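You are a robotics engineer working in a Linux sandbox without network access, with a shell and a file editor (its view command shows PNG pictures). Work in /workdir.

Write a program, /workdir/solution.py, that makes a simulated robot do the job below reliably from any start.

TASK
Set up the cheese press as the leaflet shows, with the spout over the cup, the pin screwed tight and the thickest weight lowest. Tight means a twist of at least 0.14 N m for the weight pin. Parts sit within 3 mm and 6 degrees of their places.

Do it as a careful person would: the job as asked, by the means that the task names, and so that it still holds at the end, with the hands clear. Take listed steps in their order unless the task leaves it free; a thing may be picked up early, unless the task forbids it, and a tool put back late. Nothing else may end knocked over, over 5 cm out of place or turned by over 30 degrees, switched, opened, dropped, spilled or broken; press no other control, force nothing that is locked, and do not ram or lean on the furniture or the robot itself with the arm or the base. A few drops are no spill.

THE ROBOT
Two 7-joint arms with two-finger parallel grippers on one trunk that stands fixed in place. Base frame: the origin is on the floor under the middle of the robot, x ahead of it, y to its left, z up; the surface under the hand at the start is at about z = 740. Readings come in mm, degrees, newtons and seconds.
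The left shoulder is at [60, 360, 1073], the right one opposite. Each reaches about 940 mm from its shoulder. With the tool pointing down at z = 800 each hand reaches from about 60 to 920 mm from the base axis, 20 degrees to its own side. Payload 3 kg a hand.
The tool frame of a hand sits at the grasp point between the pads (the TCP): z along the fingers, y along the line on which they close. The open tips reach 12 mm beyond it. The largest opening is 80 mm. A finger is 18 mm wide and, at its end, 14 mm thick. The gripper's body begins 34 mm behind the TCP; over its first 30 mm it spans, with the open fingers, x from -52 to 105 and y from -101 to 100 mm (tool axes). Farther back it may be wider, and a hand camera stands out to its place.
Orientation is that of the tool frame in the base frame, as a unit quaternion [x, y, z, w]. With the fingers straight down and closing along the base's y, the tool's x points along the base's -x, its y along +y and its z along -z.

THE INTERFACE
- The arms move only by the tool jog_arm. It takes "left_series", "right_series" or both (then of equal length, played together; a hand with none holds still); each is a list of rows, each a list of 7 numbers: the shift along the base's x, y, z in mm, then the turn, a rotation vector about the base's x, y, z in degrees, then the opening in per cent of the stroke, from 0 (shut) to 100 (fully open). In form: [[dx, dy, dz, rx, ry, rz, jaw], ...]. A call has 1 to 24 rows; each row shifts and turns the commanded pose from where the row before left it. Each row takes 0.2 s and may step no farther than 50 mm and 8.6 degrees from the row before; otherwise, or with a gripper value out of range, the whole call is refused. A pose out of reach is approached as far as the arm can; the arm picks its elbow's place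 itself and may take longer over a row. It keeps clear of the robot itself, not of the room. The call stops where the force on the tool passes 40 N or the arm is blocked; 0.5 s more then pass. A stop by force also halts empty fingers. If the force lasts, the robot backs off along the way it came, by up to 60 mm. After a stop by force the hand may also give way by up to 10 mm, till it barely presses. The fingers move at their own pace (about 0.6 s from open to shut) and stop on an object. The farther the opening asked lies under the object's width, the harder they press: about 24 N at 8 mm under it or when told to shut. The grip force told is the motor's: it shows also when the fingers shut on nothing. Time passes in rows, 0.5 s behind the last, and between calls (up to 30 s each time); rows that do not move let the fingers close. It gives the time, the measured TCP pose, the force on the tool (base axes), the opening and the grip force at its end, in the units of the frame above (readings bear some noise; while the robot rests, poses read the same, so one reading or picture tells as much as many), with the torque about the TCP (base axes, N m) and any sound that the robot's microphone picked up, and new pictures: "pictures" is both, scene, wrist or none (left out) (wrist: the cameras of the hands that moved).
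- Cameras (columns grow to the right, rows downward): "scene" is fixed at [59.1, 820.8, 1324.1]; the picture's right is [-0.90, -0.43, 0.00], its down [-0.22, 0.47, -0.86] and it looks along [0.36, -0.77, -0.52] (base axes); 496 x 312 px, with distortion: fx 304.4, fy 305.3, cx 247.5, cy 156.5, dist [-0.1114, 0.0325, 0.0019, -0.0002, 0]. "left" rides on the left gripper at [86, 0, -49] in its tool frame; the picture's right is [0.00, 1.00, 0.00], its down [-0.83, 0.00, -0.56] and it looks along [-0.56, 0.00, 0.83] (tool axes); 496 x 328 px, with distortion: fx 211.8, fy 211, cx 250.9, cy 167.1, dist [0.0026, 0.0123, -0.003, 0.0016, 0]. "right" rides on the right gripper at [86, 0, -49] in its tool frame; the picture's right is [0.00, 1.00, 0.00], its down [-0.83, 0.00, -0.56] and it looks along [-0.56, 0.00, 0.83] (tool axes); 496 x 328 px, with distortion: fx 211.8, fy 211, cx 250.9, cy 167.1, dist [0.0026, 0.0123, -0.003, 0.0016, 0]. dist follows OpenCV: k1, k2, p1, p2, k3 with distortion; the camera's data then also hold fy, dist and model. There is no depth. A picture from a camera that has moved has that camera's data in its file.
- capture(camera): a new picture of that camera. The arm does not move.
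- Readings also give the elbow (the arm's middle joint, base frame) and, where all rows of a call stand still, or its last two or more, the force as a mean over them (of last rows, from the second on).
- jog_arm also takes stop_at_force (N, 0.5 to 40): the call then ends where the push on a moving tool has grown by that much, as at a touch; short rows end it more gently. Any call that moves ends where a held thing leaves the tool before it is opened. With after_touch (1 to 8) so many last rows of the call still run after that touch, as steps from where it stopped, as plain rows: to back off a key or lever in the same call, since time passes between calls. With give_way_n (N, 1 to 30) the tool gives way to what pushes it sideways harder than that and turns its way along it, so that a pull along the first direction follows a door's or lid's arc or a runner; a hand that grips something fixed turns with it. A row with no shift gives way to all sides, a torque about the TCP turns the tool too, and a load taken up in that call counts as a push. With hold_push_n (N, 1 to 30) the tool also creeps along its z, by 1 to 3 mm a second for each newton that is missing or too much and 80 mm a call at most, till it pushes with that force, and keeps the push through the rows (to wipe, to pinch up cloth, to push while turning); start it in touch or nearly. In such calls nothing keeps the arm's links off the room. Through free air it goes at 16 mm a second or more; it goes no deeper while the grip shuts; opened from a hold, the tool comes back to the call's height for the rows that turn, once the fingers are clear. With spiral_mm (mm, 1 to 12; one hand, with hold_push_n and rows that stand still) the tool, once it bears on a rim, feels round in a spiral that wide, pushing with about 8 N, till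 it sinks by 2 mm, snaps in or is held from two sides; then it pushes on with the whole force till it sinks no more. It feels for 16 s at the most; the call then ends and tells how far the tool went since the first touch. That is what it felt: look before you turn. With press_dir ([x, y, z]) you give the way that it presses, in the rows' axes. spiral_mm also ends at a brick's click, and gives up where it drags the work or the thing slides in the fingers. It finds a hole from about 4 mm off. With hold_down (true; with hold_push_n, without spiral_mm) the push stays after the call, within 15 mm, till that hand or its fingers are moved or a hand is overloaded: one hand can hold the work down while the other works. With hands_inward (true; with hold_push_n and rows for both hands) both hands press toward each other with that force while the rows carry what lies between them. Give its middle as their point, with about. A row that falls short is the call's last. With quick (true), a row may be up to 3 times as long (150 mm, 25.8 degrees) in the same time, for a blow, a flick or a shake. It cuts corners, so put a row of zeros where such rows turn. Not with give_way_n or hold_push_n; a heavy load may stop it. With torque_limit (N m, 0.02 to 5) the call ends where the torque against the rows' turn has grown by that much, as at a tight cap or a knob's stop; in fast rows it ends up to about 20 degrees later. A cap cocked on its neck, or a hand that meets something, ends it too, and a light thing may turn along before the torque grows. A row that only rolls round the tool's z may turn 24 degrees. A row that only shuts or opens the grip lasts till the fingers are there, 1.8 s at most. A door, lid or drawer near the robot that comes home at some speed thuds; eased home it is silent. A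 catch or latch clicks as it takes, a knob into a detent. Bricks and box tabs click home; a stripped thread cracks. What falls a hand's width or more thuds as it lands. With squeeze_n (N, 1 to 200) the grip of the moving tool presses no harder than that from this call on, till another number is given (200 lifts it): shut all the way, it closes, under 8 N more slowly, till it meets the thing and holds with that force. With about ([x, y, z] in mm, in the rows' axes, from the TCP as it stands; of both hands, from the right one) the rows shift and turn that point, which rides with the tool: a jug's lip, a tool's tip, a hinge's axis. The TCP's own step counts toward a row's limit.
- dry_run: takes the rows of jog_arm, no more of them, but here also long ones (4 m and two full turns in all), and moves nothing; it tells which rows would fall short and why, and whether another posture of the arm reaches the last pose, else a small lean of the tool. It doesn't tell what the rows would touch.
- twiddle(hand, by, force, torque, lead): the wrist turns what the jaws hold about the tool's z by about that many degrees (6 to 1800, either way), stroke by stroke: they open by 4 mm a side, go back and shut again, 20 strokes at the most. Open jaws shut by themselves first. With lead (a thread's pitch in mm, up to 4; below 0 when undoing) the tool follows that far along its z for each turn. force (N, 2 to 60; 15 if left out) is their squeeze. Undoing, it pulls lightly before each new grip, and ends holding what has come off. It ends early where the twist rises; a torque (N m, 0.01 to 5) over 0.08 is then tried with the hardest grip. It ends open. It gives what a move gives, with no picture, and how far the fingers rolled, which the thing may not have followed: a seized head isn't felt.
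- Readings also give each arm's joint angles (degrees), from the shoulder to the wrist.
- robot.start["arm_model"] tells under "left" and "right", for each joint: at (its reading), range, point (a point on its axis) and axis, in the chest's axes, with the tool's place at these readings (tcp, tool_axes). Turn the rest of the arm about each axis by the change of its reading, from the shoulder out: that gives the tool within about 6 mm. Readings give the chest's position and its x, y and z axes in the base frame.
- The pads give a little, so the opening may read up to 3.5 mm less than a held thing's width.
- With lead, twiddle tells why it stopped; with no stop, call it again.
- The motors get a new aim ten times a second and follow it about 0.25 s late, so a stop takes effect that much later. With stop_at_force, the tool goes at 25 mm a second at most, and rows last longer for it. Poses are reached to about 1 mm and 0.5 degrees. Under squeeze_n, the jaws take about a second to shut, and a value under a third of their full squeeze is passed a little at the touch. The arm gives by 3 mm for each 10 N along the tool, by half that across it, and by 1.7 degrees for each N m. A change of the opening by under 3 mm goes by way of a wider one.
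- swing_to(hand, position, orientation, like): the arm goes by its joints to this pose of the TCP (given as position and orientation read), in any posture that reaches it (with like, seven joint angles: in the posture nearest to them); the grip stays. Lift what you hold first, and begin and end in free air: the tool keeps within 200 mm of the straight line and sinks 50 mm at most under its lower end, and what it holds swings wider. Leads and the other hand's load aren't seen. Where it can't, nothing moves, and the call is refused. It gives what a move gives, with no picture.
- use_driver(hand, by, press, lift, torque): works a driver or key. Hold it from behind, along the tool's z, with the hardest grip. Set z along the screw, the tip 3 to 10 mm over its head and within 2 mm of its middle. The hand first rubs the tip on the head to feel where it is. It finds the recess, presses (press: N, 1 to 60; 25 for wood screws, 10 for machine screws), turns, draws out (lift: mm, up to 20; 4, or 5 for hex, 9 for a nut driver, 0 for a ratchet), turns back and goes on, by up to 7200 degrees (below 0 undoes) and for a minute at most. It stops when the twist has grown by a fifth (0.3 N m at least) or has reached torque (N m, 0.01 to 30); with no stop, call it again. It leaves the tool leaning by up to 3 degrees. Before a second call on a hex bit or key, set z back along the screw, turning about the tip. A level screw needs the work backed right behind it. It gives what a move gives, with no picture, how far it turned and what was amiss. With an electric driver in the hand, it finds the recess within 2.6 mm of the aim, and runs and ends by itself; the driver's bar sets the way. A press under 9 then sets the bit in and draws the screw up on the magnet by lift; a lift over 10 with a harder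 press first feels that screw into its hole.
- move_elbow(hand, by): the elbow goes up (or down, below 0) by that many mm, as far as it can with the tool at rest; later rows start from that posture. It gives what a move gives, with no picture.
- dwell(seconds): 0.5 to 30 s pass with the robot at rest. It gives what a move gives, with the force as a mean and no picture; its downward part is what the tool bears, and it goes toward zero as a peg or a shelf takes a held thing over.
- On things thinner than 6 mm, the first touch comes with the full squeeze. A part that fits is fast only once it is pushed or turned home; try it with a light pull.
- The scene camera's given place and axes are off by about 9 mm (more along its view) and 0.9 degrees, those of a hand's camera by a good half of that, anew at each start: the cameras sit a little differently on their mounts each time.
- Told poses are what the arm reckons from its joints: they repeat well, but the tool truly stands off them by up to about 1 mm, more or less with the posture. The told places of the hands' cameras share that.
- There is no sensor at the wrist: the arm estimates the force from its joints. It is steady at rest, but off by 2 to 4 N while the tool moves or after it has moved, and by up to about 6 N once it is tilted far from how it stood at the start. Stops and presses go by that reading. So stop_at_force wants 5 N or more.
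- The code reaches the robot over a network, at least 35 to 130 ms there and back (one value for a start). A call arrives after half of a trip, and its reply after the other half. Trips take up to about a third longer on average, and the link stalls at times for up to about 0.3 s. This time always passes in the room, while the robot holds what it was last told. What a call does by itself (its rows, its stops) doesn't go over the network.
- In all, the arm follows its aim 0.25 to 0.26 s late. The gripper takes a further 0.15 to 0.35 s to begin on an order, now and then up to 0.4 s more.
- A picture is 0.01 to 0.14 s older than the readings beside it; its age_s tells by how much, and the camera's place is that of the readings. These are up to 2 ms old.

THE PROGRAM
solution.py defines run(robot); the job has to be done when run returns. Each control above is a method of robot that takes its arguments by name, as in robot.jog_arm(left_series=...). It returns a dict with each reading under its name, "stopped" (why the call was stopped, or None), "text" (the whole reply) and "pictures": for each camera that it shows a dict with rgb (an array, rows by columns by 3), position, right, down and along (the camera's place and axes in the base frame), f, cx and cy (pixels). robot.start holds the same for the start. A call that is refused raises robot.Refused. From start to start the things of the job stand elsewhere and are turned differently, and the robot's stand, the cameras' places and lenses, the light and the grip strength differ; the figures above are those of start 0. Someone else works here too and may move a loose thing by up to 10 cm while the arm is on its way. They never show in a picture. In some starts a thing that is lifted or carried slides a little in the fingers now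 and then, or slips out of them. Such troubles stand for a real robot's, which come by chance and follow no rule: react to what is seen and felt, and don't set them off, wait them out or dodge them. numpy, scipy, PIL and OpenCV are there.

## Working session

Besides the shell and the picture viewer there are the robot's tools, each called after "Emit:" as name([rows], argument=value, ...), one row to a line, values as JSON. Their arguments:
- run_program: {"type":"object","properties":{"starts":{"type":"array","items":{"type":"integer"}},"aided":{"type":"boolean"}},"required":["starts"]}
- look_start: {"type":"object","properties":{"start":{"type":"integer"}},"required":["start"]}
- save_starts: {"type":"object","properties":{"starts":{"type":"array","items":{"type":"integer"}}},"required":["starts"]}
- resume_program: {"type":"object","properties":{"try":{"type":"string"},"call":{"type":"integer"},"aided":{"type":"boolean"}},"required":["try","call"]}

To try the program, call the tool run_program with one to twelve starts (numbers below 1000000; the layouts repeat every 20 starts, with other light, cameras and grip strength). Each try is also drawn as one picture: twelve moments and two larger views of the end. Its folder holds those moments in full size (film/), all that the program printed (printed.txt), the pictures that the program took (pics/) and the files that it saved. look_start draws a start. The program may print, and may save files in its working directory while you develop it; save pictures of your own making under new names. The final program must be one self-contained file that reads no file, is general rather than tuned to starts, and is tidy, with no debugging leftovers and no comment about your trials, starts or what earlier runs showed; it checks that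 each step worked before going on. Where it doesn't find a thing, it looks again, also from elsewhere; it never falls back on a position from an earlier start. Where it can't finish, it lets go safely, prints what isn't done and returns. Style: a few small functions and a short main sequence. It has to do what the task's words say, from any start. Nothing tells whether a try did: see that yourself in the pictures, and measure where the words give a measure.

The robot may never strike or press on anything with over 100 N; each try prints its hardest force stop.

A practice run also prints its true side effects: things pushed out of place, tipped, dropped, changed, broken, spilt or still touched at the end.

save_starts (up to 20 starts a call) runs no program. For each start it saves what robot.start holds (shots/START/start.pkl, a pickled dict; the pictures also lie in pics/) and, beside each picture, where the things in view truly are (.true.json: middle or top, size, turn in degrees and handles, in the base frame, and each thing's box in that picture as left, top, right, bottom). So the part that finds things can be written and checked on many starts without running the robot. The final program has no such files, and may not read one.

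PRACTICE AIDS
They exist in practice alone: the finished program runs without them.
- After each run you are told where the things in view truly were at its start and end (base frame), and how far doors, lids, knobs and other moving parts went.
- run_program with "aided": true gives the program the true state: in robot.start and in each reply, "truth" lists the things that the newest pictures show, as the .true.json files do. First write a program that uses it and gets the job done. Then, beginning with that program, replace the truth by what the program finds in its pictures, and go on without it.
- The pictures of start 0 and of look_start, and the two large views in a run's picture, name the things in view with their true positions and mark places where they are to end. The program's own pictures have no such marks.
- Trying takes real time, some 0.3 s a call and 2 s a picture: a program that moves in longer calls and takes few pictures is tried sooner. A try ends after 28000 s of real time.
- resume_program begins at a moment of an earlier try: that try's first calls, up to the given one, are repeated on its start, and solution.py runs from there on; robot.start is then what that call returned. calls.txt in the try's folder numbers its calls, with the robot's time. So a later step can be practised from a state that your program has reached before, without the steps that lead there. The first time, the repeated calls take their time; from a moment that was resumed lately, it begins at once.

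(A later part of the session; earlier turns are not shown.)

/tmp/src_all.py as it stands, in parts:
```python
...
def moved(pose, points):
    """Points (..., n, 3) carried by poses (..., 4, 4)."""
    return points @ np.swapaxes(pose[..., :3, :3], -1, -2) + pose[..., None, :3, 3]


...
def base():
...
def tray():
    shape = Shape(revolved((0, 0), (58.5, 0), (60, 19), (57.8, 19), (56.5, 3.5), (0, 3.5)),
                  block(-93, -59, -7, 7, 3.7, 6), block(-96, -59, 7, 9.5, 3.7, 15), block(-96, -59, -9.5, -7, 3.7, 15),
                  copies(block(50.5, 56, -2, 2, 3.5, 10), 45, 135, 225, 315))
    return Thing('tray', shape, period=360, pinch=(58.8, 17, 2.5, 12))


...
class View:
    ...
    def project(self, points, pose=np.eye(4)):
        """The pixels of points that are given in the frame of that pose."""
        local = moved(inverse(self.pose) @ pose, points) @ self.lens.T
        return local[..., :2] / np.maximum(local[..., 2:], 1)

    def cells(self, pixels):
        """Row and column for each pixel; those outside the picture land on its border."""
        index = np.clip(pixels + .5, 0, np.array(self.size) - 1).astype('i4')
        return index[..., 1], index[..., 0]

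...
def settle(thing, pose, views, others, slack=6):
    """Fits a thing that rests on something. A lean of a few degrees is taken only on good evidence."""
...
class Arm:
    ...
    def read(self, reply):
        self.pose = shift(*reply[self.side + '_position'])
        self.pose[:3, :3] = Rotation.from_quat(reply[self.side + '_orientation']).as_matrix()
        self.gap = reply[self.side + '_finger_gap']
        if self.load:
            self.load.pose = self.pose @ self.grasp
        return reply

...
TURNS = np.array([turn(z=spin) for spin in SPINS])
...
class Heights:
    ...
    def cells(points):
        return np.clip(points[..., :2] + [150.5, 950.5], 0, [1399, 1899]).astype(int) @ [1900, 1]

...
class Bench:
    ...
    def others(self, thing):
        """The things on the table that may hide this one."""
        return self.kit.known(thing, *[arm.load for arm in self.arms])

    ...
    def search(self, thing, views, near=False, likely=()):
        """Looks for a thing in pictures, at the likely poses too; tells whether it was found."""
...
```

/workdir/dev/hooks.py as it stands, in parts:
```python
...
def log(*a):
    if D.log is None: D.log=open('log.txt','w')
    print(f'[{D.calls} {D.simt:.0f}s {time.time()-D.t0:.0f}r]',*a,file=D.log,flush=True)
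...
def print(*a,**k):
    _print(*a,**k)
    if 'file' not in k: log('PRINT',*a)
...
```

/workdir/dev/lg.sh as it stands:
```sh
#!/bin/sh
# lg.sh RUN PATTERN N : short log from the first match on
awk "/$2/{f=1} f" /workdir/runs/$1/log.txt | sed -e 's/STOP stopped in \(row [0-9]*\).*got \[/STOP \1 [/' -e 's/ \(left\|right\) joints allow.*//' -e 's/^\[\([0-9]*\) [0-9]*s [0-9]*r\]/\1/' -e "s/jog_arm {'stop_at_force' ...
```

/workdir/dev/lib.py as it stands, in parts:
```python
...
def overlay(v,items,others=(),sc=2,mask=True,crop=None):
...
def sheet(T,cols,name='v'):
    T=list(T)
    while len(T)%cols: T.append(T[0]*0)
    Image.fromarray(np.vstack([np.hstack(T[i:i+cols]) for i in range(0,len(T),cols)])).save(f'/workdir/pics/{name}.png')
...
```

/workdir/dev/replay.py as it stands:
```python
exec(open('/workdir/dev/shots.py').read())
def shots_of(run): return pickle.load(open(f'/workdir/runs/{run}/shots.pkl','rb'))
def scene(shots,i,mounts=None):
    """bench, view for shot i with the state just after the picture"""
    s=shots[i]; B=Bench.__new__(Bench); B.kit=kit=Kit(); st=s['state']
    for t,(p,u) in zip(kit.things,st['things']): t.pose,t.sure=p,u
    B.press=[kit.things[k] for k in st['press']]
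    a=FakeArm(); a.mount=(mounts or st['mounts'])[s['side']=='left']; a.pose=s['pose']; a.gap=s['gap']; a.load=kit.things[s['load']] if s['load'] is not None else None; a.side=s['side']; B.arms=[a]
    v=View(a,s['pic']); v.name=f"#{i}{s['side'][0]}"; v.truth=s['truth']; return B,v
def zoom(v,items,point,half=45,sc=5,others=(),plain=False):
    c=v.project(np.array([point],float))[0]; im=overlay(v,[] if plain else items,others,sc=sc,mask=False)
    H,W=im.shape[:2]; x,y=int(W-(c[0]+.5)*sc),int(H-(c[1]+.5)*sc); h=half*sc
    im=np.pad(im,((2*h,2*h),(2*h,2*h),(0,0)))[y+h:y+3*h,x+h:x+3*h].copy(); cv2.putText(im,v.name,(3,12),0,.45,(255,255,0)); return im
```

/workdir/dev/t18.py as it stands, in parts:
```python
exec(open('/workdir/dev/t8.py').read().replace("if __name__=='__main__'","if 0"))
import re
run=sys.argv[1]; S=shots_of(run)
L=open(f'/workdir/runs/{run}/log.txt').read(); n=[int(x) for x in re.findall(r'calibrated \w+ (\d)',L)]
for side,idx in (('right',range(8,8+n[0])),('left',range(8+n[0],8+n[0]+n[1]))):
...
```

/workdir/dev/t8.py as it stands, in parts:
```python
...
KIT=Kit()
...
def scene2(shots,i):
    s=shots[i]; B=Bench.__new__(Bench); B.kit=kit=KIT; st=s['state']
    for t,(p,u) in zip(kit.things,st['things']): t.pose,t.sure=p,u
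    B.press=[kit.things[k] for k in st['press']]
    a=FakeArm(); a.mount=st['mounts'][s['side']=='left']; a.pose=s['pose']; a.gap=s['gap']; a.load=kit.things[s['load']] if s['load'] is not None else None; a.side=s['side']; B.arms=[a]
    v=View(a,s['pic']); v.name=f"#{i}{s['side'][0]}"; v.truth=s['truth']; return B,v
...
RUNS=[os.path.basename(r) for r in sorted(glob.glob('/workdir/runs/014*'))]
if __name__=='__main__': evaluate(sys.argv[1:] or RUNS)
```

View /workdir/pics/v.png

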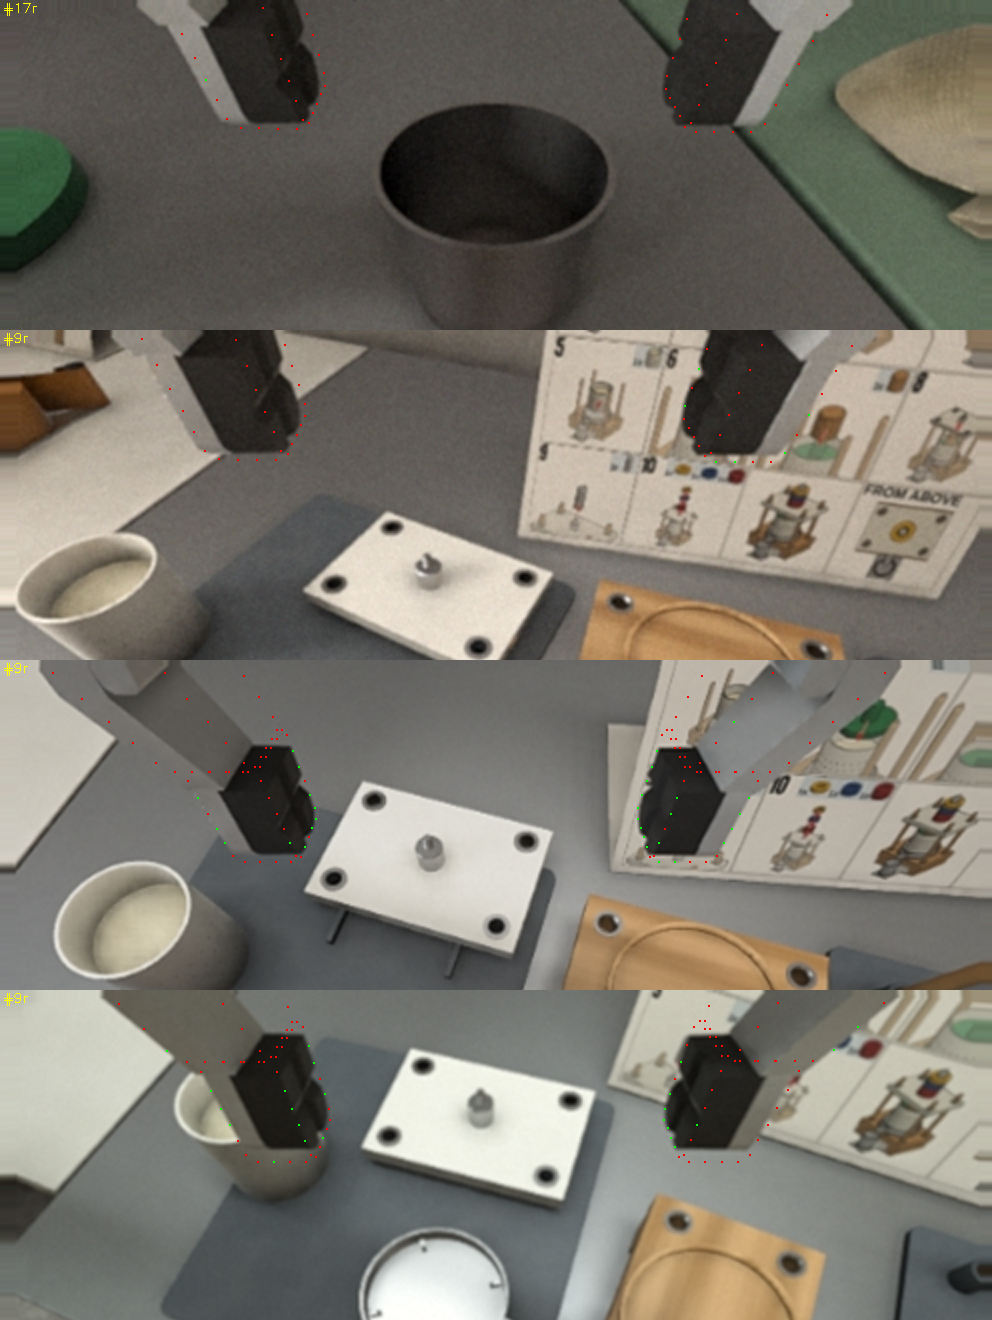

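```bash
cd /workdir && cat > dev/t20.py <<'EOF'
import re,glob,sys,numpy as np,collections
np.set_printoptions(precision=1,suppress=True,linewidth=200)
num=lambda s:np.array([float(x) for x in re.findall(r'-?\d+\.?\d*',s)])
R=collections.defaultdict(list)
for r in sorted(sum([glob.glob(f'/workdir/runs/{a}*') for a in sys.argv[1:]],[])):
    L=open(r+'/log.txt').read().split('\n'); n=0
    for i,l in enumerate(L):
        if 'PRINT' in l and 'not go in' in l: break
        m=re.search(r'#(\d+) confirm (.*?) (True|False) .* d (\[.*?\]) (\d\.\d\d) (\d+) err=(\[.*?\]) tilt \d+(?: yaw (\S+))?',l)
        if m:
            h=re.search(r'#%s inhand (.*?) d '%m[1],L[i-1])
            if h and m[2]!='board': R[m[2],h[1]].append([int(m[6]),float(m[5]),np.linalg.norm(num(m[7])[:2]),abs(float(m[8] or 0)),np.linalg.norm(num(m[4])[:2])])
for k,v in R.items():
    v=np.array(v); print(k,len(v),'size',np.percentile(v[:,0],[0,10,50,90]),'share',np.percentile(v[:,1],[0,10,50]).round(2).tolist(),'xy',np.percentile(v[:,2],[50,90,100]),'yaw',np.percentile(v[:,3],[50,90,100]),'d',np.percentile(v[:,4],[50,90,100]))
EOF
python3 dev/t20.py 014 015 017; sh dev/lg.sh 017_start39 '^\[44[7-9] ' 12
```

```text
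('base', 'cup') 95 size [1036.  1264.8 1680.  2057.4] share [0.49, 0.71, 0.81] xy [0.7 1.5 2. ] yaw [0.3 0.5 0.7] d [0.3 1.2 2.1]
('base', 'post') 247 size [ 564. 1402. 2074. 2463.] share [0.72, 0.8, 0.88] xy [0.7 1.5 2.6] yaw [0.2 0.5 0.6] d [0.2 0.6 1.3]
('base', 'tray') 84 size [ 937.  1225.9 1606.5 1879.6] share [0.56, 0.74, 0.82] xy [1.1 1.8 2.7] yaw [0.2 0.6 0.8] d [0.4 1.6 3.1]
('tray', 'mould') 18 size [ 514.   744.1  906.  1123.6] share [0.6, 0.65, 0.76] xy [2.2 3.2 3.4] yaw [1.4 2.  2.2] d [0.6 2.7 3.2]
('mould', 'follower') 56 size [512.  542.  604.5 709. ] share [0.65, 0.79, 0.84] xy [0.9 1.5 2.6] yaw [0. 0. 0.] d [0.6 2.  3.3]
('follower', 'pusher') 52 size [141.  157.2 232.  335. ] share [0.46, 0.58, 0.72] xy [1.  1.8 2.6] yaw [0. 0. 0.] d [0.3 0.9 2. ]
('base', 'plate') 66 size [  0.  106.  805.5 993. ] share [0.0, 0.66, 0.82] xy [1.4 2.1 3.3] yaw [0.3 2.6 4.1] d [0.3 1.1 3.2]
('plate', 'pin') 48 size [ 780.   918.5 1266.5 1482.4] share [0.63, 0.8, 0.88] xy [0.8 1.4 2.1] yaw [0.3 0.6 0.9] d [0.4 1.7 3. ]
('plate', 'thick weight') 48 size [ 717.   784.8 1033.5 1195.1] share [0.72, 0.82, 0.9] xy [0.9 1.4 2.3] yaw [0.2 0.5 0.7] d [0.3 1.3 2.2]
('plate', 'medium weight') 48 size [ 758.   823.4 1064.5 1163.6] share [0.66, 0.85, 0.89] xy [0.7 1.2 1.7] yaw [0.2 0.4 0.7] d [0.2 1.7 2.9]
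('plate', 'thin weight') 48 size [ 739.   851.4 1074.  1170.6] share [0.78, 0.84, 0.91] xy [0.7 1.2 1.8] yaw [0.3 0.4 0.6] d [0.2 1.2 3.1]
('base', 'mould') 60 size [ 694.  1027.1 1255.  1536.4] share [0.7, 0.76, 0.84] xy [1.3 1.9 2.3] yaw [0.2 0.6 0.7] d [0.4 1.1 3. ]
447   inserted False off [-0.6  0.3 50.7] F [-0.8, -1.6, -4.0]
447 PRINT plate: it does not go in
450   #97 inhand plate d [-0.   0.2  0.3] [-0.   0.   0.1] 0.71 1659 err=[ 1.6 -0.9  0.7] tilt 0 yaw 0.3
450   #97 confirm board True [605.9 343.5 740. ] h4.5 t0.0 d [0. 0. 0.] 0.77 203 err=[ 0.9 -1.5 -4. ] tilt 0 yaw -0.5
454   #98 inhand plate d [-0. -0. -0.] [ 0.   0.1 -0. ] 0.71 1652 err=[ 1.2 -0.3  0.9] tilt 0 yaw -0.6
454   #98 confirm board True [605.9 343.5 740. ] h4.5 t0.0 d [0. 0. 0.] 0.78 72 err=[ 0.9 -1.5 -4. ] tilt 0 yaw -0.5
456    f7 STOP row 10 [603.5, 344.4, 784.2] F [1.3, -1.7, -3.0] T [0.14, -0.04, -0.09] gap 23.8
458   #99 inhand plate d [ 0.  -0.1  0. ] [-0. -0.  0.] 0.69 1651 err=[ 1.3 -0.6  0.3] tilt 0 yaw -0.6
458   #99 confirm board True [605.9 343.5 740. ] h4.5 t0.0 d [0. 0. 0.] 0.84 261 err=[ 0.9 -1.5 -4. ] tilt 0 yaw -0.5
460    f7 STOP row 2 [603.7, 344.4, 784.2] F [0.1, -0.3, -0.5] T [0.24, -0.05, 0.06] gap 23.8
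461    f7 STOP row 2 [603.9, 344.5, 784.0] F [0.9, -0.9, -1.6] T [0.06, 0.13, 0.09] gap 23.8
461 PRINT plate: the arm was stopped: stopped in row 2 (left hand): the force on the tool changed by as much as was asked; the commanded pose now lies
```

```bash
cd /workdir && sh dev/lg.sh 017_start36 'STEP tray' 75
```

```text
174 STEP tray (robot calls took 463r)
174  plan tray direct left pitch 10
178   #46 confirm tray True [580.6 166.4 750.3] h3.9 t0.1 d [ 1.5 -0.2  1.1] 0.70 2003 err=[-0.3 -1.9  1.9] tilt 0 yaw -0.1
182   #47 confirm tray True [580.5 166.4 750.1] h4.0 t0.1 d [-0.2  0.  -0.3] 0.68 1808 err=[-0.5 -1.9  1.6] tilt 0 yaw -0.0
186   took tray 2.7
189   #48 inhand tray d [-4.8  2.1  0.8] [-0.3  0.2  3.3] 0.79 1266 err=[ 0.1 -0.3  1.4] tilt 1 yaw -4.9
189   #48 confirm base True [702.1 -32.6 741. ] h-0.2 t0.0 d [ 1.6 -0.4  0.4] 0.81 1806 err=[-0.1 -0.4  1. ] tilt 0 yaw -0.2
193   #49 inhand tray d [ 0.8 -0.1  5.5] [-1.4 -2.7  0.5] 0.81 1398 err=[-0.1 -0.2  1.8] tilt 4 yaw -5.4
193   #49 confirm base True [702.  -32.7 740.9] h-0.2 t0.1 d [-0.1 -0.2 -0.2] 0.83 1129 err=[-0.3 -0.7  0.8] tilt 0 yaw -0.2
196   #50 inhand tray d [-0.8  0.  -0.5] [-0.2 -0.2  0.1] 0.83 1384 err=[ 0.6 -0.5  2.5] tilt 1 yaw -4.9
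196   #50 confirm base True [701.9 -32.9 741. ] h-0.1 t0.1 d [-0.1 -0.2  0.1] 0.56 1361 err=[-0.4 -0.9  1. ] tilt 0 yaw -0.1
199   inserted True off [-0.   0.4  1.8] F [0.6, 0.3, 1.1]
203   #51 confirm tray True [701.7 -32.9 792.7] h0.3 t0.0 d [-0.2 -0.6  0. ] 0.63 2158 err=[-0.3  0.   2.2] tilt 0 yaw -4.7
203   #51 confirm base True [702.2 -33.1 741.5] h-0.2 t0.1 d [ 0.3 -0.2  0.5] 0.84 1290 err=[ 0.  -1.   1.5] tilt 0 yaw -0.2
203  placed tray [-0.6  0.3  1.2] h0.4 t0.0 True
203 STEP mould (robot calls took 551r)
203  plan mould direct left pitch 0
206   #52 confirm mould True [578.8 351.3 749. ] h-0.0 t0.2 d [0.8 0.6 1.4] 0.91 1265 err=[ 1.  -0.7  1. ] tilt 0
209   #53 confirm mould True [578.6 351.  749.4] h-0.0 t0.3 d [-0.2 -0.3  0.4] 0.87 1546 err=[ 0.9 -1.   1.4] tilt 0
213 PRINT mould: it slipped out of the fingers
214    jog_arm {} STOP stopped in row 1 (left hand): the held thing left the tool; the commanded pose is now the measured one [579.0, 395.2, 852.8] F 
221   search mould 3 True [577.7 351.  750.8] h-0.0 t0.1 0.74 1649 err=[-1.3 -1.   2.8] tilt 0
221  plan mould direct left pitch 0
223   #57 confirm mould True [578.9 351.3 749.5] h-0.0 t0.2 d [ 1.2  0.3 -1.4] 0.89 1136 err=[-0.  -0.8  1.5] tilt 0
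227   #58 confirm mould True [578.9 351.4 749.3] h-0.0 t0.3 d [ 0.   0.1 -0.1] 0.89 1544 err=[ 0.1 -0.6  1.3] tilt 0
231   took mould 5.1
234   #59 inhand mould d [-0.8 -0.6  0. ] [-0.3  0.1 -0.6] 0.88 1034 err=[ 0.1 -1.4  1.1] tilt 0
234   #59 confirm base True [701.9 -33.3 741. ] h-0.1 t0.0 d [-0.3 -0.2 -0.5] 0.73 1037 err=[-0.3 -1.3  1.1] tilt 0 yaw -0.1
238   #60 inhand mould d [-0.1  0.1 -0. ] [-0.1  0.1  0.2] 0.81 1012 err=[-0.2 -1.3  0.7] tilt 0
238   #60 confirm base True [701.9 -33.2 740.3] h-0.2 t0.1 d [-0.1  0.1 -0.7] 0.72 1335 err=[-0.4 -1.1  0.3] tilt 0 yaw -0.2
241   #61 inhand mould d [0.1 0.1 0. ] [ 0.  -0.1  0. ] 0.82 1007 err=[ 0.4 -1.6  1.4] tilt 0
241   #61 confirm base True [702.  -33.1 740.5] h-0.2 t0.1 d [0.1 0.1 0.2] 0.72 1574 err=[-0.3 -1.   0.5] tilt 0 yaw -0.2
245    f6 STOP row 3 [741.2, -13.7, 868.1] F [0.9, -0.4, -1.4] T [0.09, -0.07, 0.3] gap 5.1
245   inserted True off [-0.7 -0.3  1.1] F [0.9, -0.4, -1.4]
249   #62 confirm mould True [701.2 -33.2 795.5] h-65.3 t0.1 d [-0.  -0.2  0.4] 0.83 1326 err=[ 0.2 -1.3  1.5] tilt 0
249   #62 confirm base True [702.  -33.1 740.4] h-0.3 t0.1 d [-0.  -0.1 -0.1] 0.71 1304 err=[-0.3 -1.   0.4] tilt 0 yaw -0.3
249  placed mould [-0.8 -0.   1.6] h-65.1 t0.0 True
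249 STEP follower (robot calls took 674r)
249  plan follower direct right pitch 20
254   #63 confirm follower True [ 890.8 -348.2  738.1] h-0.0 t0.0 d [-0.1  0.5 -3.1] 0.89 640 err=[-1.2  0.8 -1.9] tilt 0
258   #64 confirm follower True [ 890.2 -348.4  740.3] h0.0 t0.1 d [-0.5 -0.2  2.2] 0.76 768 err=[-1.7  0.6  0.3] tilt 0
262   took follower 23.0
265   #65 inhand follower d [-0.4  0.4  0.2] [-0.1 -0.  -0. ] 0.66 658 err=[-1.4 -0.7  0.4] tilt 0
265   #65 confirm mould True [699.8 -32.2 794.7] h-65.3 t0.0 d [-1.4  1.  -0.8] 0.93 1058 err=[-1.2 -0.3  0.7] tilt 0
269   #66 inhand follower d [ 0.1  0.  -0. ] [0. 0. 0.] 0.78 655 err=[-1.3 -0.9  0.4] tilt 0
269   #66 confirm mould True [699.9 -32.4 794.3] h-65.3 t0.0 d [ 0.1 -0.2 -0.4] 0.92 674 err=[-1.1 -0.4  0.3] tilt 0
273    f6 STOP row 8 [700.5, -33.2, 877.9] F [1.2, -1.5, 2.3] T [0.01, 0.23, 0.09] gap 23.0
273   inserted True off [-0.   0.4  0.1] F [1.2, -1.5, 2.3]
277   #67 confirm follower True [700.1 -33.7 849.7] h89.4 t0.0 d [ 0.2 -1.7  0.3] 0.70 370 err=[-0.9 -1.8  0.7] tilt 0
277   #67 confirm base True [700.9 -28.1 739.6] h0.7 t0.1 d [-1.1  5.1 -0.8] 0.78 578 err=[-1.3  3.5 -0.4] tilt 0 yaw 0.7
277  placed follower [ 6.3 -1.6  1.2] h153.8 t0.0 False
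277 PRINT follower: the follower does not sit in its place
277  plan follower direct right pitch 0
280   #68 confirm follower True [700.2 -31.  848.9] h89.4 t0.0 d [ 0.1  2.8 -0.8] 0.75 387 err=[-0.8  1.  -0.1] tilt 0
283   #69 confirm follower True [700.  -31.1 848.9] h89.4 t0.1 d [-0.2 -0.1 -0. ] 0.62 495 err=[-1.   0.9 -0.1] tilt 0
287   took follower 23.1
290   #70 inhand follower d [ 1.   0.8 -0.3] [-0.1 -0.  -0. ] 0.79 672 err=[-0.5 -0.7  0.7] tilt 0
290   #70 confirm mould True [698.8 -30.6 791.2] h-64.4 t0.1 d [-0.  -3.3 -2.3] 0.65 553 err=[-2.2  1.3 -2.8] tilt 0
293   #71 inhand follower d [-0.1  0.1 -0.3] [ 0.1  0.4 -0. ] 0.75 667 err=[-0.6 -0.1  0.2] tilt 0
293   #71 confirm mould True [699.9 -32.2 794.7] h-64.4 t0.0 d [ 1.1 -1.6  3.5] 0.85 700 err=[-1.1 -0.2  0.7] tilt 0
297   inserted True off [ 0.3 -0.5  0.2] F [2.4, -1.5, 2.5]
301   #72 confirm follower True [700.3 -33.5 849.8] h90.6 t0.0 d [ 0.  -0.8 -0.2] 0.69 377 err=[-0.7 -1.5  0.8] tilt 0
301   #72 confirm base True [701.3 -28.7 739.8] h0.2 t0.0 d [ 0.4 -0.6  0.2] 0.63 1269 err=[-1.   3.2 -0.2] tilt 0 yaw 0.2
301  placed follower [ 0.7 -0.2 -0.2] h155.5 t0.1 True
301 STEP pusher (robot calls took 797r)
301  plan pusher direct right pitch 0
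304   #73 confirm pusher True [ 657.8 -280.6  748.5] h-0.0 t0.0 d [-0.2  0.5 -0.7] 0.83 408 err=[-1.2  0.4  0.5] tilt 0
308   #74 confirm pusher True [ 657.7 -280.6  748.7] h-0.0 t0.0 d [-0.1 -0.   0.2] 0.92 570 err=[-1.3  0.4  0.7] tilt 0
312   took pusher 45.0
315   #75 inhand pusher d [0.3 0.5 0.2] [-0.1 -0.4  0. ] 0.66 436 err=[-1.1 -0.4  0.7] tilt 0
315   #75 confirm follower True [700.2 -33.3 849.5] h90.6 t0.0 d [-0.1  0.2 -0.2] 0.71 299 err=[-0.8 -1.3  0.5] tilt 0
318   #76 inhand pusher d [-0.  -0.1 -0.2] [0.1 0.2 0. ] 0.68 435 err=[-0.9 -1.1  1. ] tilt 1
318   #76 confirm follower True [700.4 -33.4 849.6] h90.6 t0.0 d [ 0.2 -0.1  0.1] 0.71 156 err=[-0.6 -1.4  0.6] tilt 0
322   inserted True off [-0.5  0.5  0.2] F [1.8, -1.3, 4.0]
326   #77 confirm pusher True [699.8 -32.7 859.8] h80.6 t0.0 d [-0.2  0.  -0. ] 0.85 504 err=[-1.2 -0.7  0.8] tilt 0
```

```bash
cd /workdir && sh dev/lg.sh 017_start30 'STEP tray' 32; grep -B6 -A14 "PRINT post" runs/017_start33/log.txt | cut -c1-170
```

```text
171 STEP tray (robot calls took 477r)
171  plan tray VIA [402.6 168.1 747.9] h-0.1 t0.0 right pitch 0
173   #45 confirm tray True [409.3 201.3 749.3] h104.0 t0.1 d [-0.8 -1.9  1.6] 0.71 1884 err=[ 0.6 -2.2  0.8] tilt 0 yaw 0.0
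177   #46 confirm tray True [409.3 201.5 749.2] h104.0 t0.1 d [ 0.   0.2 -0.1] 0.74 2656 err=[ 0.6 -2.   0.7] tilt 0 yaw -0.0
181   took tray 4.2
184   #47 inhand tray d [-0.7  2.1 -0.1] [-0.3  0.1 -0.8] 0.77 1503 err=[ 0.7 -0.1  1.2] tilt 0 yaw 0.4
184   #47 confirm board True [492.8 258.  739.9] h-0.1 t0.0 d [0. 0. 0.] 0.72 590 err=[ 0.8 -0.  -4.1] tilt 0 yaw -0.1
184   search mould 1 True [322.8 182.6 785.9] h-0.2 t89.9 0.83 237 err=[ -64.2 -206.2   -2. ] tilt 0
184   approach again
184 PRINT tray: the tray cannot be set down from this grip
185 PRINT tray: the tray cannot be set down from this grip
187   #48 inhand tray d [ 0.8 -0.3  0.3] [0.  0.1 0. ] 0.79 1510 err=[-0.1 -0.8  0.3] tilt 0 yaw -0.1
187   #48 confirm board True [492.8 258.  739.9] h-0.1 t0.0 d [0. 0. 0.] 0.54 1010 err=[ 0.8 -0.  -4.1] tilt 0 yaw -0.1
190   #49 inhand tray d [ 0.1  0.1 -0.3] [-0.1 -0.  -0. ] 0.80 1502 err=[ 0.2 -0.   0.7] tilt 0 yaw -0.1
190   #49 confirm board True [492.8 258.  739.9] h-0.1 t0.0 d [0. 0. 0.] 0.54 694 err=[ 0.8 -0.  -4.1] tilt 0 yaw -0.1
193   #50 inhand tray d [-0.   0.1 -0. ] [ 0.  0. -0.] 0.69 1503 err=[-0.5 -0.4  0.9] tilt 0 yaw -0.0
193   #50 confirm board True [492.8 258.  739.9] h-0.1 t0.0 d [0. 0. 0.] 0.66 495 err=[ 0.8 -0.  -4.1] tilt 0 yaw -0.1
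196   inserted True off [0.8 0.5 1.5] F [0.2, 0.8, 4.2]
200   #51 confirm tray True [403.8 258.7 749.3] h-0.4 t0.1 d [ 0.2 -0.   0.3] 0.75 2270 err=[-0.2 -0.1  0.8] tilt 0 yaw -0.4
200   #51 confirm base True [433.8 -66.4 739.9] h-87.4 t0.1 d [0. 0. 0.] 0.62 32 err=[ 0.2 -1.2 -0.1] tilt 0 yaw -0.4
200  placed tray [1.1 0.6 1.5] h-0.3 t0.1 True
200  plan tray direct left pitch 10
205   #52 confirm tray True [405.3 259.1 749.8] h-0.3 t0.0 d [1.5 0.3 0.5] 0.78 1592 err=[1.3 0.2 1.3] tilt 0 yaw -0.3
205   search mould 1 False [322.8 182.6 785.9] h-0.2 t89.9  err=[ -64.2 -206.2   -2. ] tilt 0
208   #53 confirm tray True [405.2 258.9 749.2] h-0.3 t0.1 d [-0.2 -0.1 -0.6] 0.81 1834 err=[1.2 0.  0.7] tilt 0 yaw -0.3
211   #54 confirm tray True [405.2 258.8 749.3] h-0.3 t0.1 d [ 0.  -0.1  0.1] 0.81 2084 err=[ 1.2 -0.1  0.8] tilt 0 yaw -0.3
215   took tray 3.4
218   #55 inhand tray d [ 0.1  1.9 -0.6] [-1.2 -0.3  2.5] 0.82 1467 err=[ 1.  -1.1  1.5] tilt 2 yaw -0.6
218   #55 confirm base True [434.3 -66.1 740.6] h-87.2 t0.1 d [0.6 0.3 0.7] 0.87 1679 err=[ 0.7 -0.9  0.6] tilt 0 yaw -0.2
222   #56 inhand tray d [ 0.6 -0.3  0.3] [ 0.   0.  -0.2] 0.76 1459 err=[ 1.8 -0.6  1.4] tilt 0 yaw -0.2
222   #56 confirm base True [434.4 -65.8 740.2] h-87.1 t0.2 d [ 0.1  0.2 -0.4] 0.87 1163 err=[ 0.8 -0.7  0.2] tilt 0 yaw -0.1
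225   #57 inhand tray d [-0.2 -0.1 -0. ] [ 0.  -0.   0.2] 0.74 1471 err=[ 1.1 -1.   1.3] tilt 0 yaw -0.2
[147 263s 912r]  placed post [-0.6 -0.3 -0.1] h30.2 t0.1 True
[147 263s 914r] STEP post (robot calls took 408r)
[147 263s 914r]  plan post direct right pitch 0
[149 269s 921r]   #39 confirm post True [ 667.7 -415.4  748. ] h0.0 t0.1 d [-0.3  1.2 -0. ] 0.84 189 err=[ 0.7  1.4 -0. ] tilt 0
[152 273s 925r]   #40 confirm post True [ 667.7 -415.5  748. ] h0.0 t0.1 d [-0.  -0.1  0. ] 0.90 274 err=[0.8 1.4 0. ] tilt 0
[156 278s 933r]   took post 13.1
[157 280s 936r] PRINT post: it slipped out of the fingers
[158 281s 938r]    jog_arm {} STOP stopped in row 1 (right hand): the held thing left the tool; the commanded pose is now the measured one [667.1, -415.8, 991.3] F [0.5, 
[165 290s 951r]   search post 3 True [ 656.4 -581.3  753.9] h83.9 t89.4 0.77 559 err=[ 3.6  5.2 -7.2] tilt 101
[176 309s 975r]   #48 confirm post True [ 657.8 -585.3  752.1] h86.2 t88.3 d [ 1.4 -4.  -1.8] 0.47 295 err=[ 1.5  1.5 -7.4] tilt 101
[176 309s 987r]  plan post VIA [450.8 385.3 754.8] h-89.9 t90.0 right pitch 90
[179 331s 1006r]   #49 confirm post True [ 669.  -414.9  757.3] h86.1 t91.8 d [ 11.2 170.3   5.2] 0.76 251 err=[ 1.1  0.3 -7.3] tilt 101
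[179 331s 1006r]   approach again
[179 331s 1025r]  plan post direct right pitch 42
[181 346s 1040r]   #50 confirm post True [ 669.  -412.5  757.6] h86.2 t91.9 d [-0.   2.4  0.3] 0.89 354 err=[ 1.2  2.7 -7.3] tilt 101
[184 349s 1045r]   #51 confirm post True [ 668.9 -412.5  758. ] h86.2 t92.2 d [-0.1 -0.   0.5] 0.84 470 err=[ 1.2  2.7 -7.2] tilt 101
[188 356s 1056r]   took post 12.6
[192 364s 1071r]   #52 inhand post d [-1.8  0.1  1.4] [-0.3  6.5  0. ] 0.92 480 err=[ 0.4  1.9 -1.5] tilt 8
[192 364s 1071r]   #52 confirm base True [601.8 -80.3 739.4] h-0.0 t0.1 d [-0.8  0.1 -0.5] 0.86 817 err=[-0.4  1.6 -0.6] tilt 0 yaw -0.0
[192 364s 1071r]   approach again
[194 365s 1075r]   #53 inhand post d [-0.4 -0.2  0.3] [ 0.1 -1.2 -0. ] 0.91 482 err=[-0.8  4.6 -1.6] tilt 2
```

```bash
cd /workdir && export OMP_NUM_THREADS=1 && cat > dev/t19.py <<'EOF'
exec(open('/workdir/dev/t8.py').read().replace("if __name__=='__main__'","if 0"))
T=[]
S=shots_of('017_start36')
for i in (47,48,50,51):
    B,v=scene2(S,i); t=KIT.tray; T.append(overlay(v,[(t,t.pose)],(),sc=2,mask=False))
sheet(T,2)
EOF
python3 dev/t19.py
```

```text
(no output)
```

View /workdir/pics/v.png

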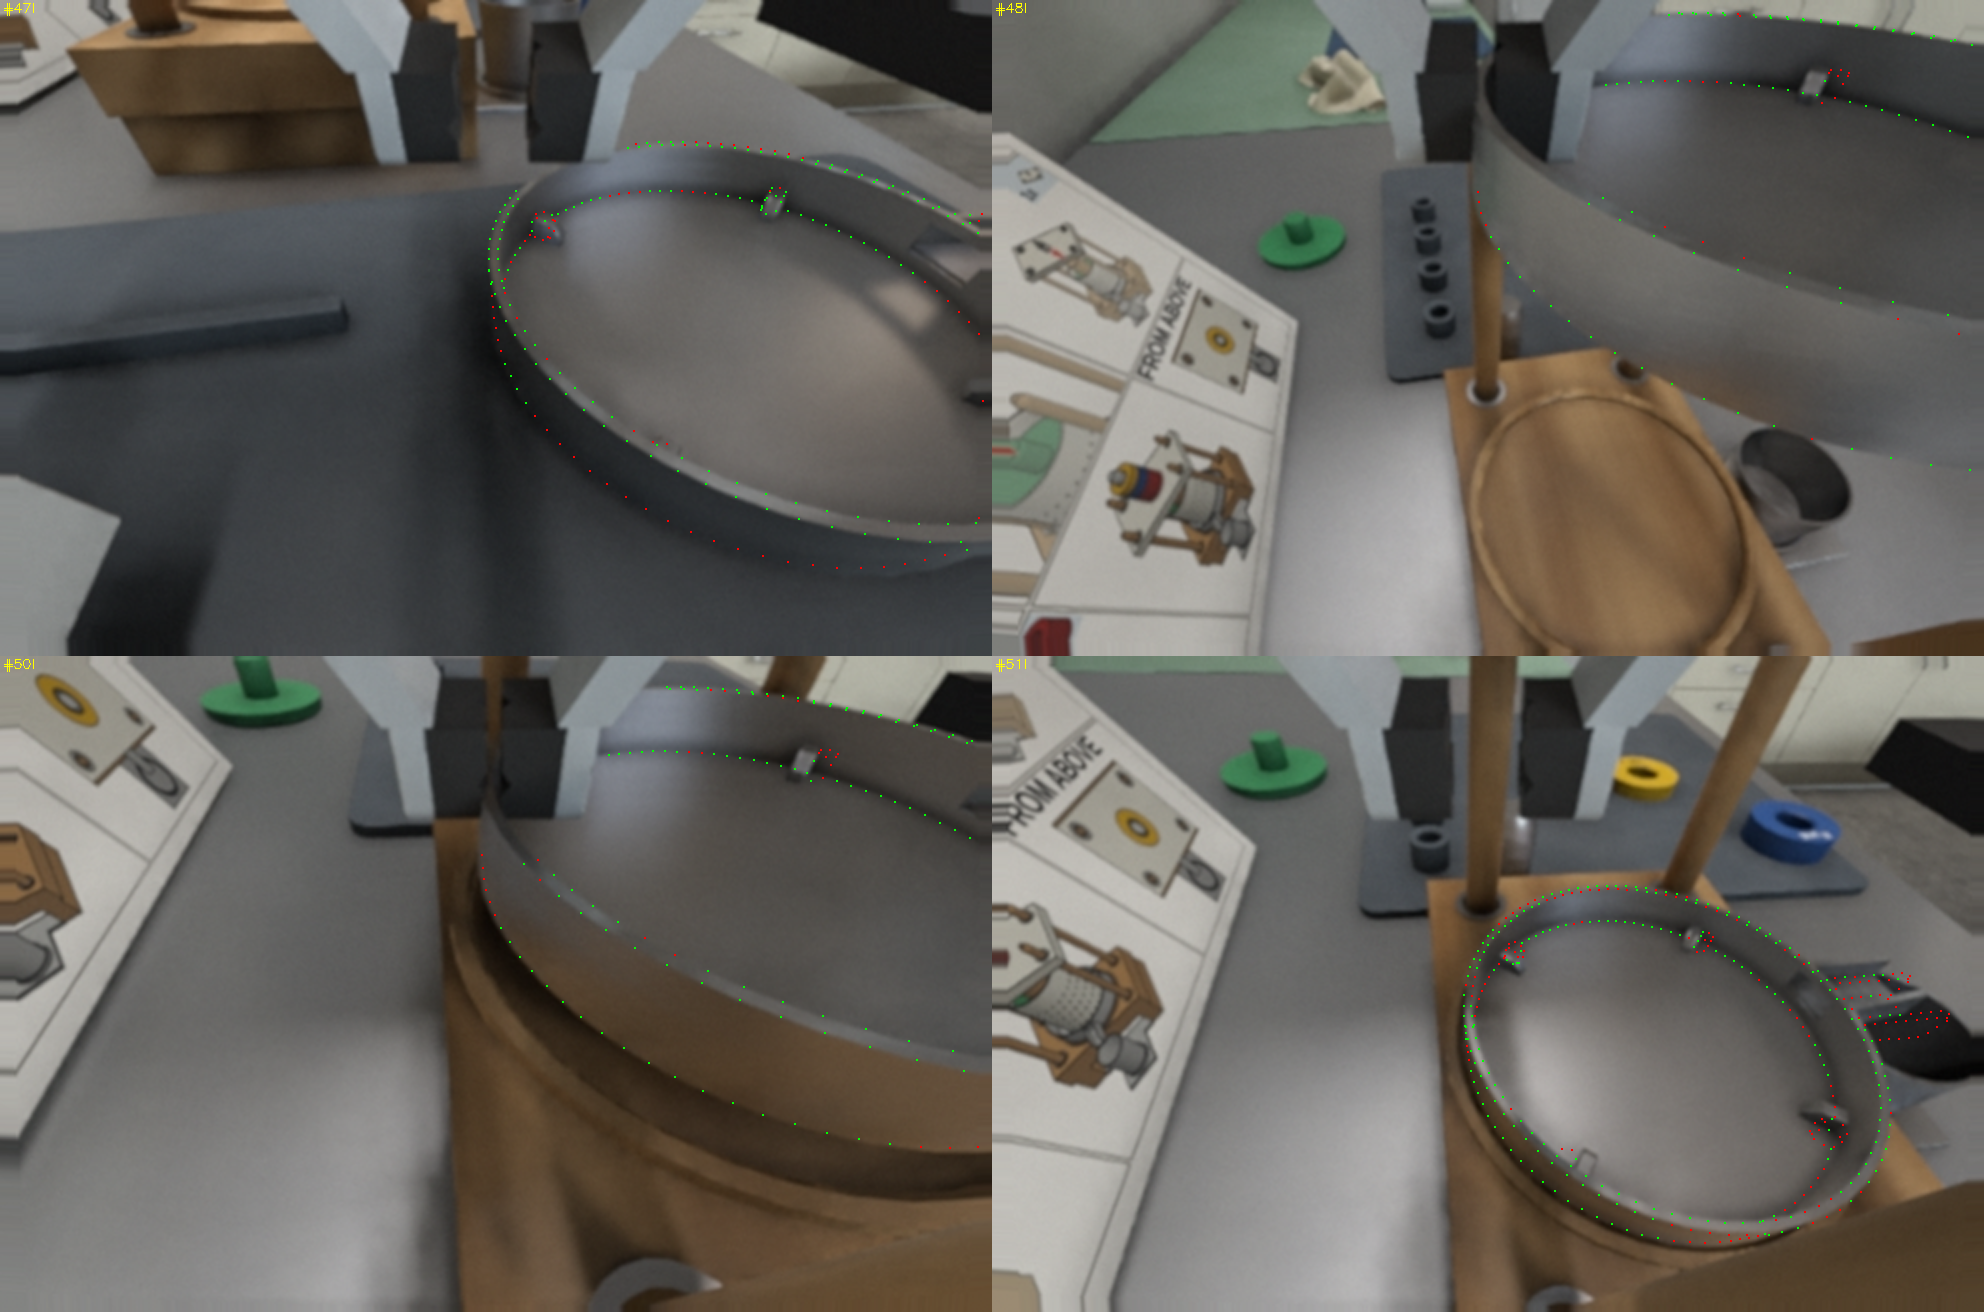

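```bash
cd /workdir && for r in runs/01[457]*; do awk '/STEP/{f=1} f' $r/log.txt | grep -E " search .* 1 (True|False)" | sed "s|^|${r#runs/} |" | cut -c1-150; done
```

```text
015_start22 [340 584s 1205r]   search pin 1 True [623.2  79.8 939.3] h-0.0 t0.1 0.81 215 err=[ 0.3  0.8 -0.7] tilt 0
015_start24 [44 114s 421r]   search pusher 1 True [ 724.1 -321.8  748.3] h0.0 t0.0 0.84 355 err=[0.1 1.2 0.3] tilt 0
015_start24 [379 798s 1483r]   search thin weight 1 True [ 473.9 -307.8  747.8] h0.0 t0.0 0.87 312 err=[-0.1  1.2 -0.2] tilt 0
015_start29 [73 162s 496r]   search tray 1 False [385.  141.4 747.6] h68.6 t0.0  err=[-0.5  1.7 -0.9] tilt 0 yaw -1.4
015_start31 [231 416s 948r]   search thick weight 1 False [ 341.  -247.4  748.2] h-0.0 t0.0  err=[ 0.  -0.4  0.2] tilt 0
015_start35 [62 145s 518r]   search plate 1 True [638.2 224.5 741.8] h84.2 t5.1 0.80 403 err=[ 45.2  28.5 -15.3] tilt 6 yaw 2.2
015_start35 [90 186s 578r]   search plate 1 True [592.2 197.6 755.6] h81.6 t6.0 0.89 840 err=[-1.   2.  -1.5] tilt 6 yaw -0.4
015_start35 [211 383s 903r]   search plate 1 True [606.4 192.2 749.5] h82.1 t7.0 0.77 550 err=[12.5 -3.1 -7.7] tilt 6 yaw 0.1
017_start30 [184 354s 1063r]   search mould 1 True [322.8 182.6 785.9] h-0.2 t89.9 0.83 237 err=[ -64.2 -206.2   -2. ] tilt 0
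017_start30 [205 393s 1135r]   search mould 1 False [322.8 182.6 785.9] h-0.2 t89.9  err=[ -64.2 -206.2   -2. ] tilt 0
017_start32 [107 208s 840r]   search tray 1 False [474.7 144.2 748.2] h178.2 t0.1  err=[-1.3  0.6 -0.4] tilt 0 yaw 0.2
017_start39 [229 406s 1106r]   search medium weight 1 False [ 577.2 -266.7  748.7] h0.0 t0.0  err=[ 0.2 -0.7  0.7] tilt 0
```

```bash
cd /workdir && export OMP_NUM_THREADS=1 && cat > dev/t21.py <<'EOF'
exec(open('/workdir/dev/t8.py').read().replace("if __name__=='__main__'","if 0"))
import re
T=[]
for run,pat in (('017_start33',0),('017_start34',0),('017_start38',0),('017_start21',0)):
    L=open(f'/workdir/runs/{run}/log.txt').read(); i=int(re.search(r'#(\d+) confirm tray.*\n.*confirm base.*\n.*placed tray',L)[1])
    S=shots_of(run); t=KIT.tray
    B,v=scene2(S,i); pose=settle(t,t.pose,[v],B.others(t))
    c=moved(pose,np.array([[-72,0,8.]]))[0]
    for plain in (1,0): T.append(zoom(v,[(t,pose)],c,40,5,plain=plain))
    B,v=scene2(S,i-1); 
    ribs=moved(t.pose,moved(TURNS[[9,27,45,63]],np.array([[53,0,7.]]))[:,0]); px=v.project(ribs); ok=v.open[v.cells(px)]>0; c=ribs[np.argmax(ok)]
    for plain in (1,0): T.append(zoom(v,[(t,t.pose)],c,25,8,plain=plain))
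sheet(T,4)
EOF
python3 dev/t21.py
```

```text
(no output)
```

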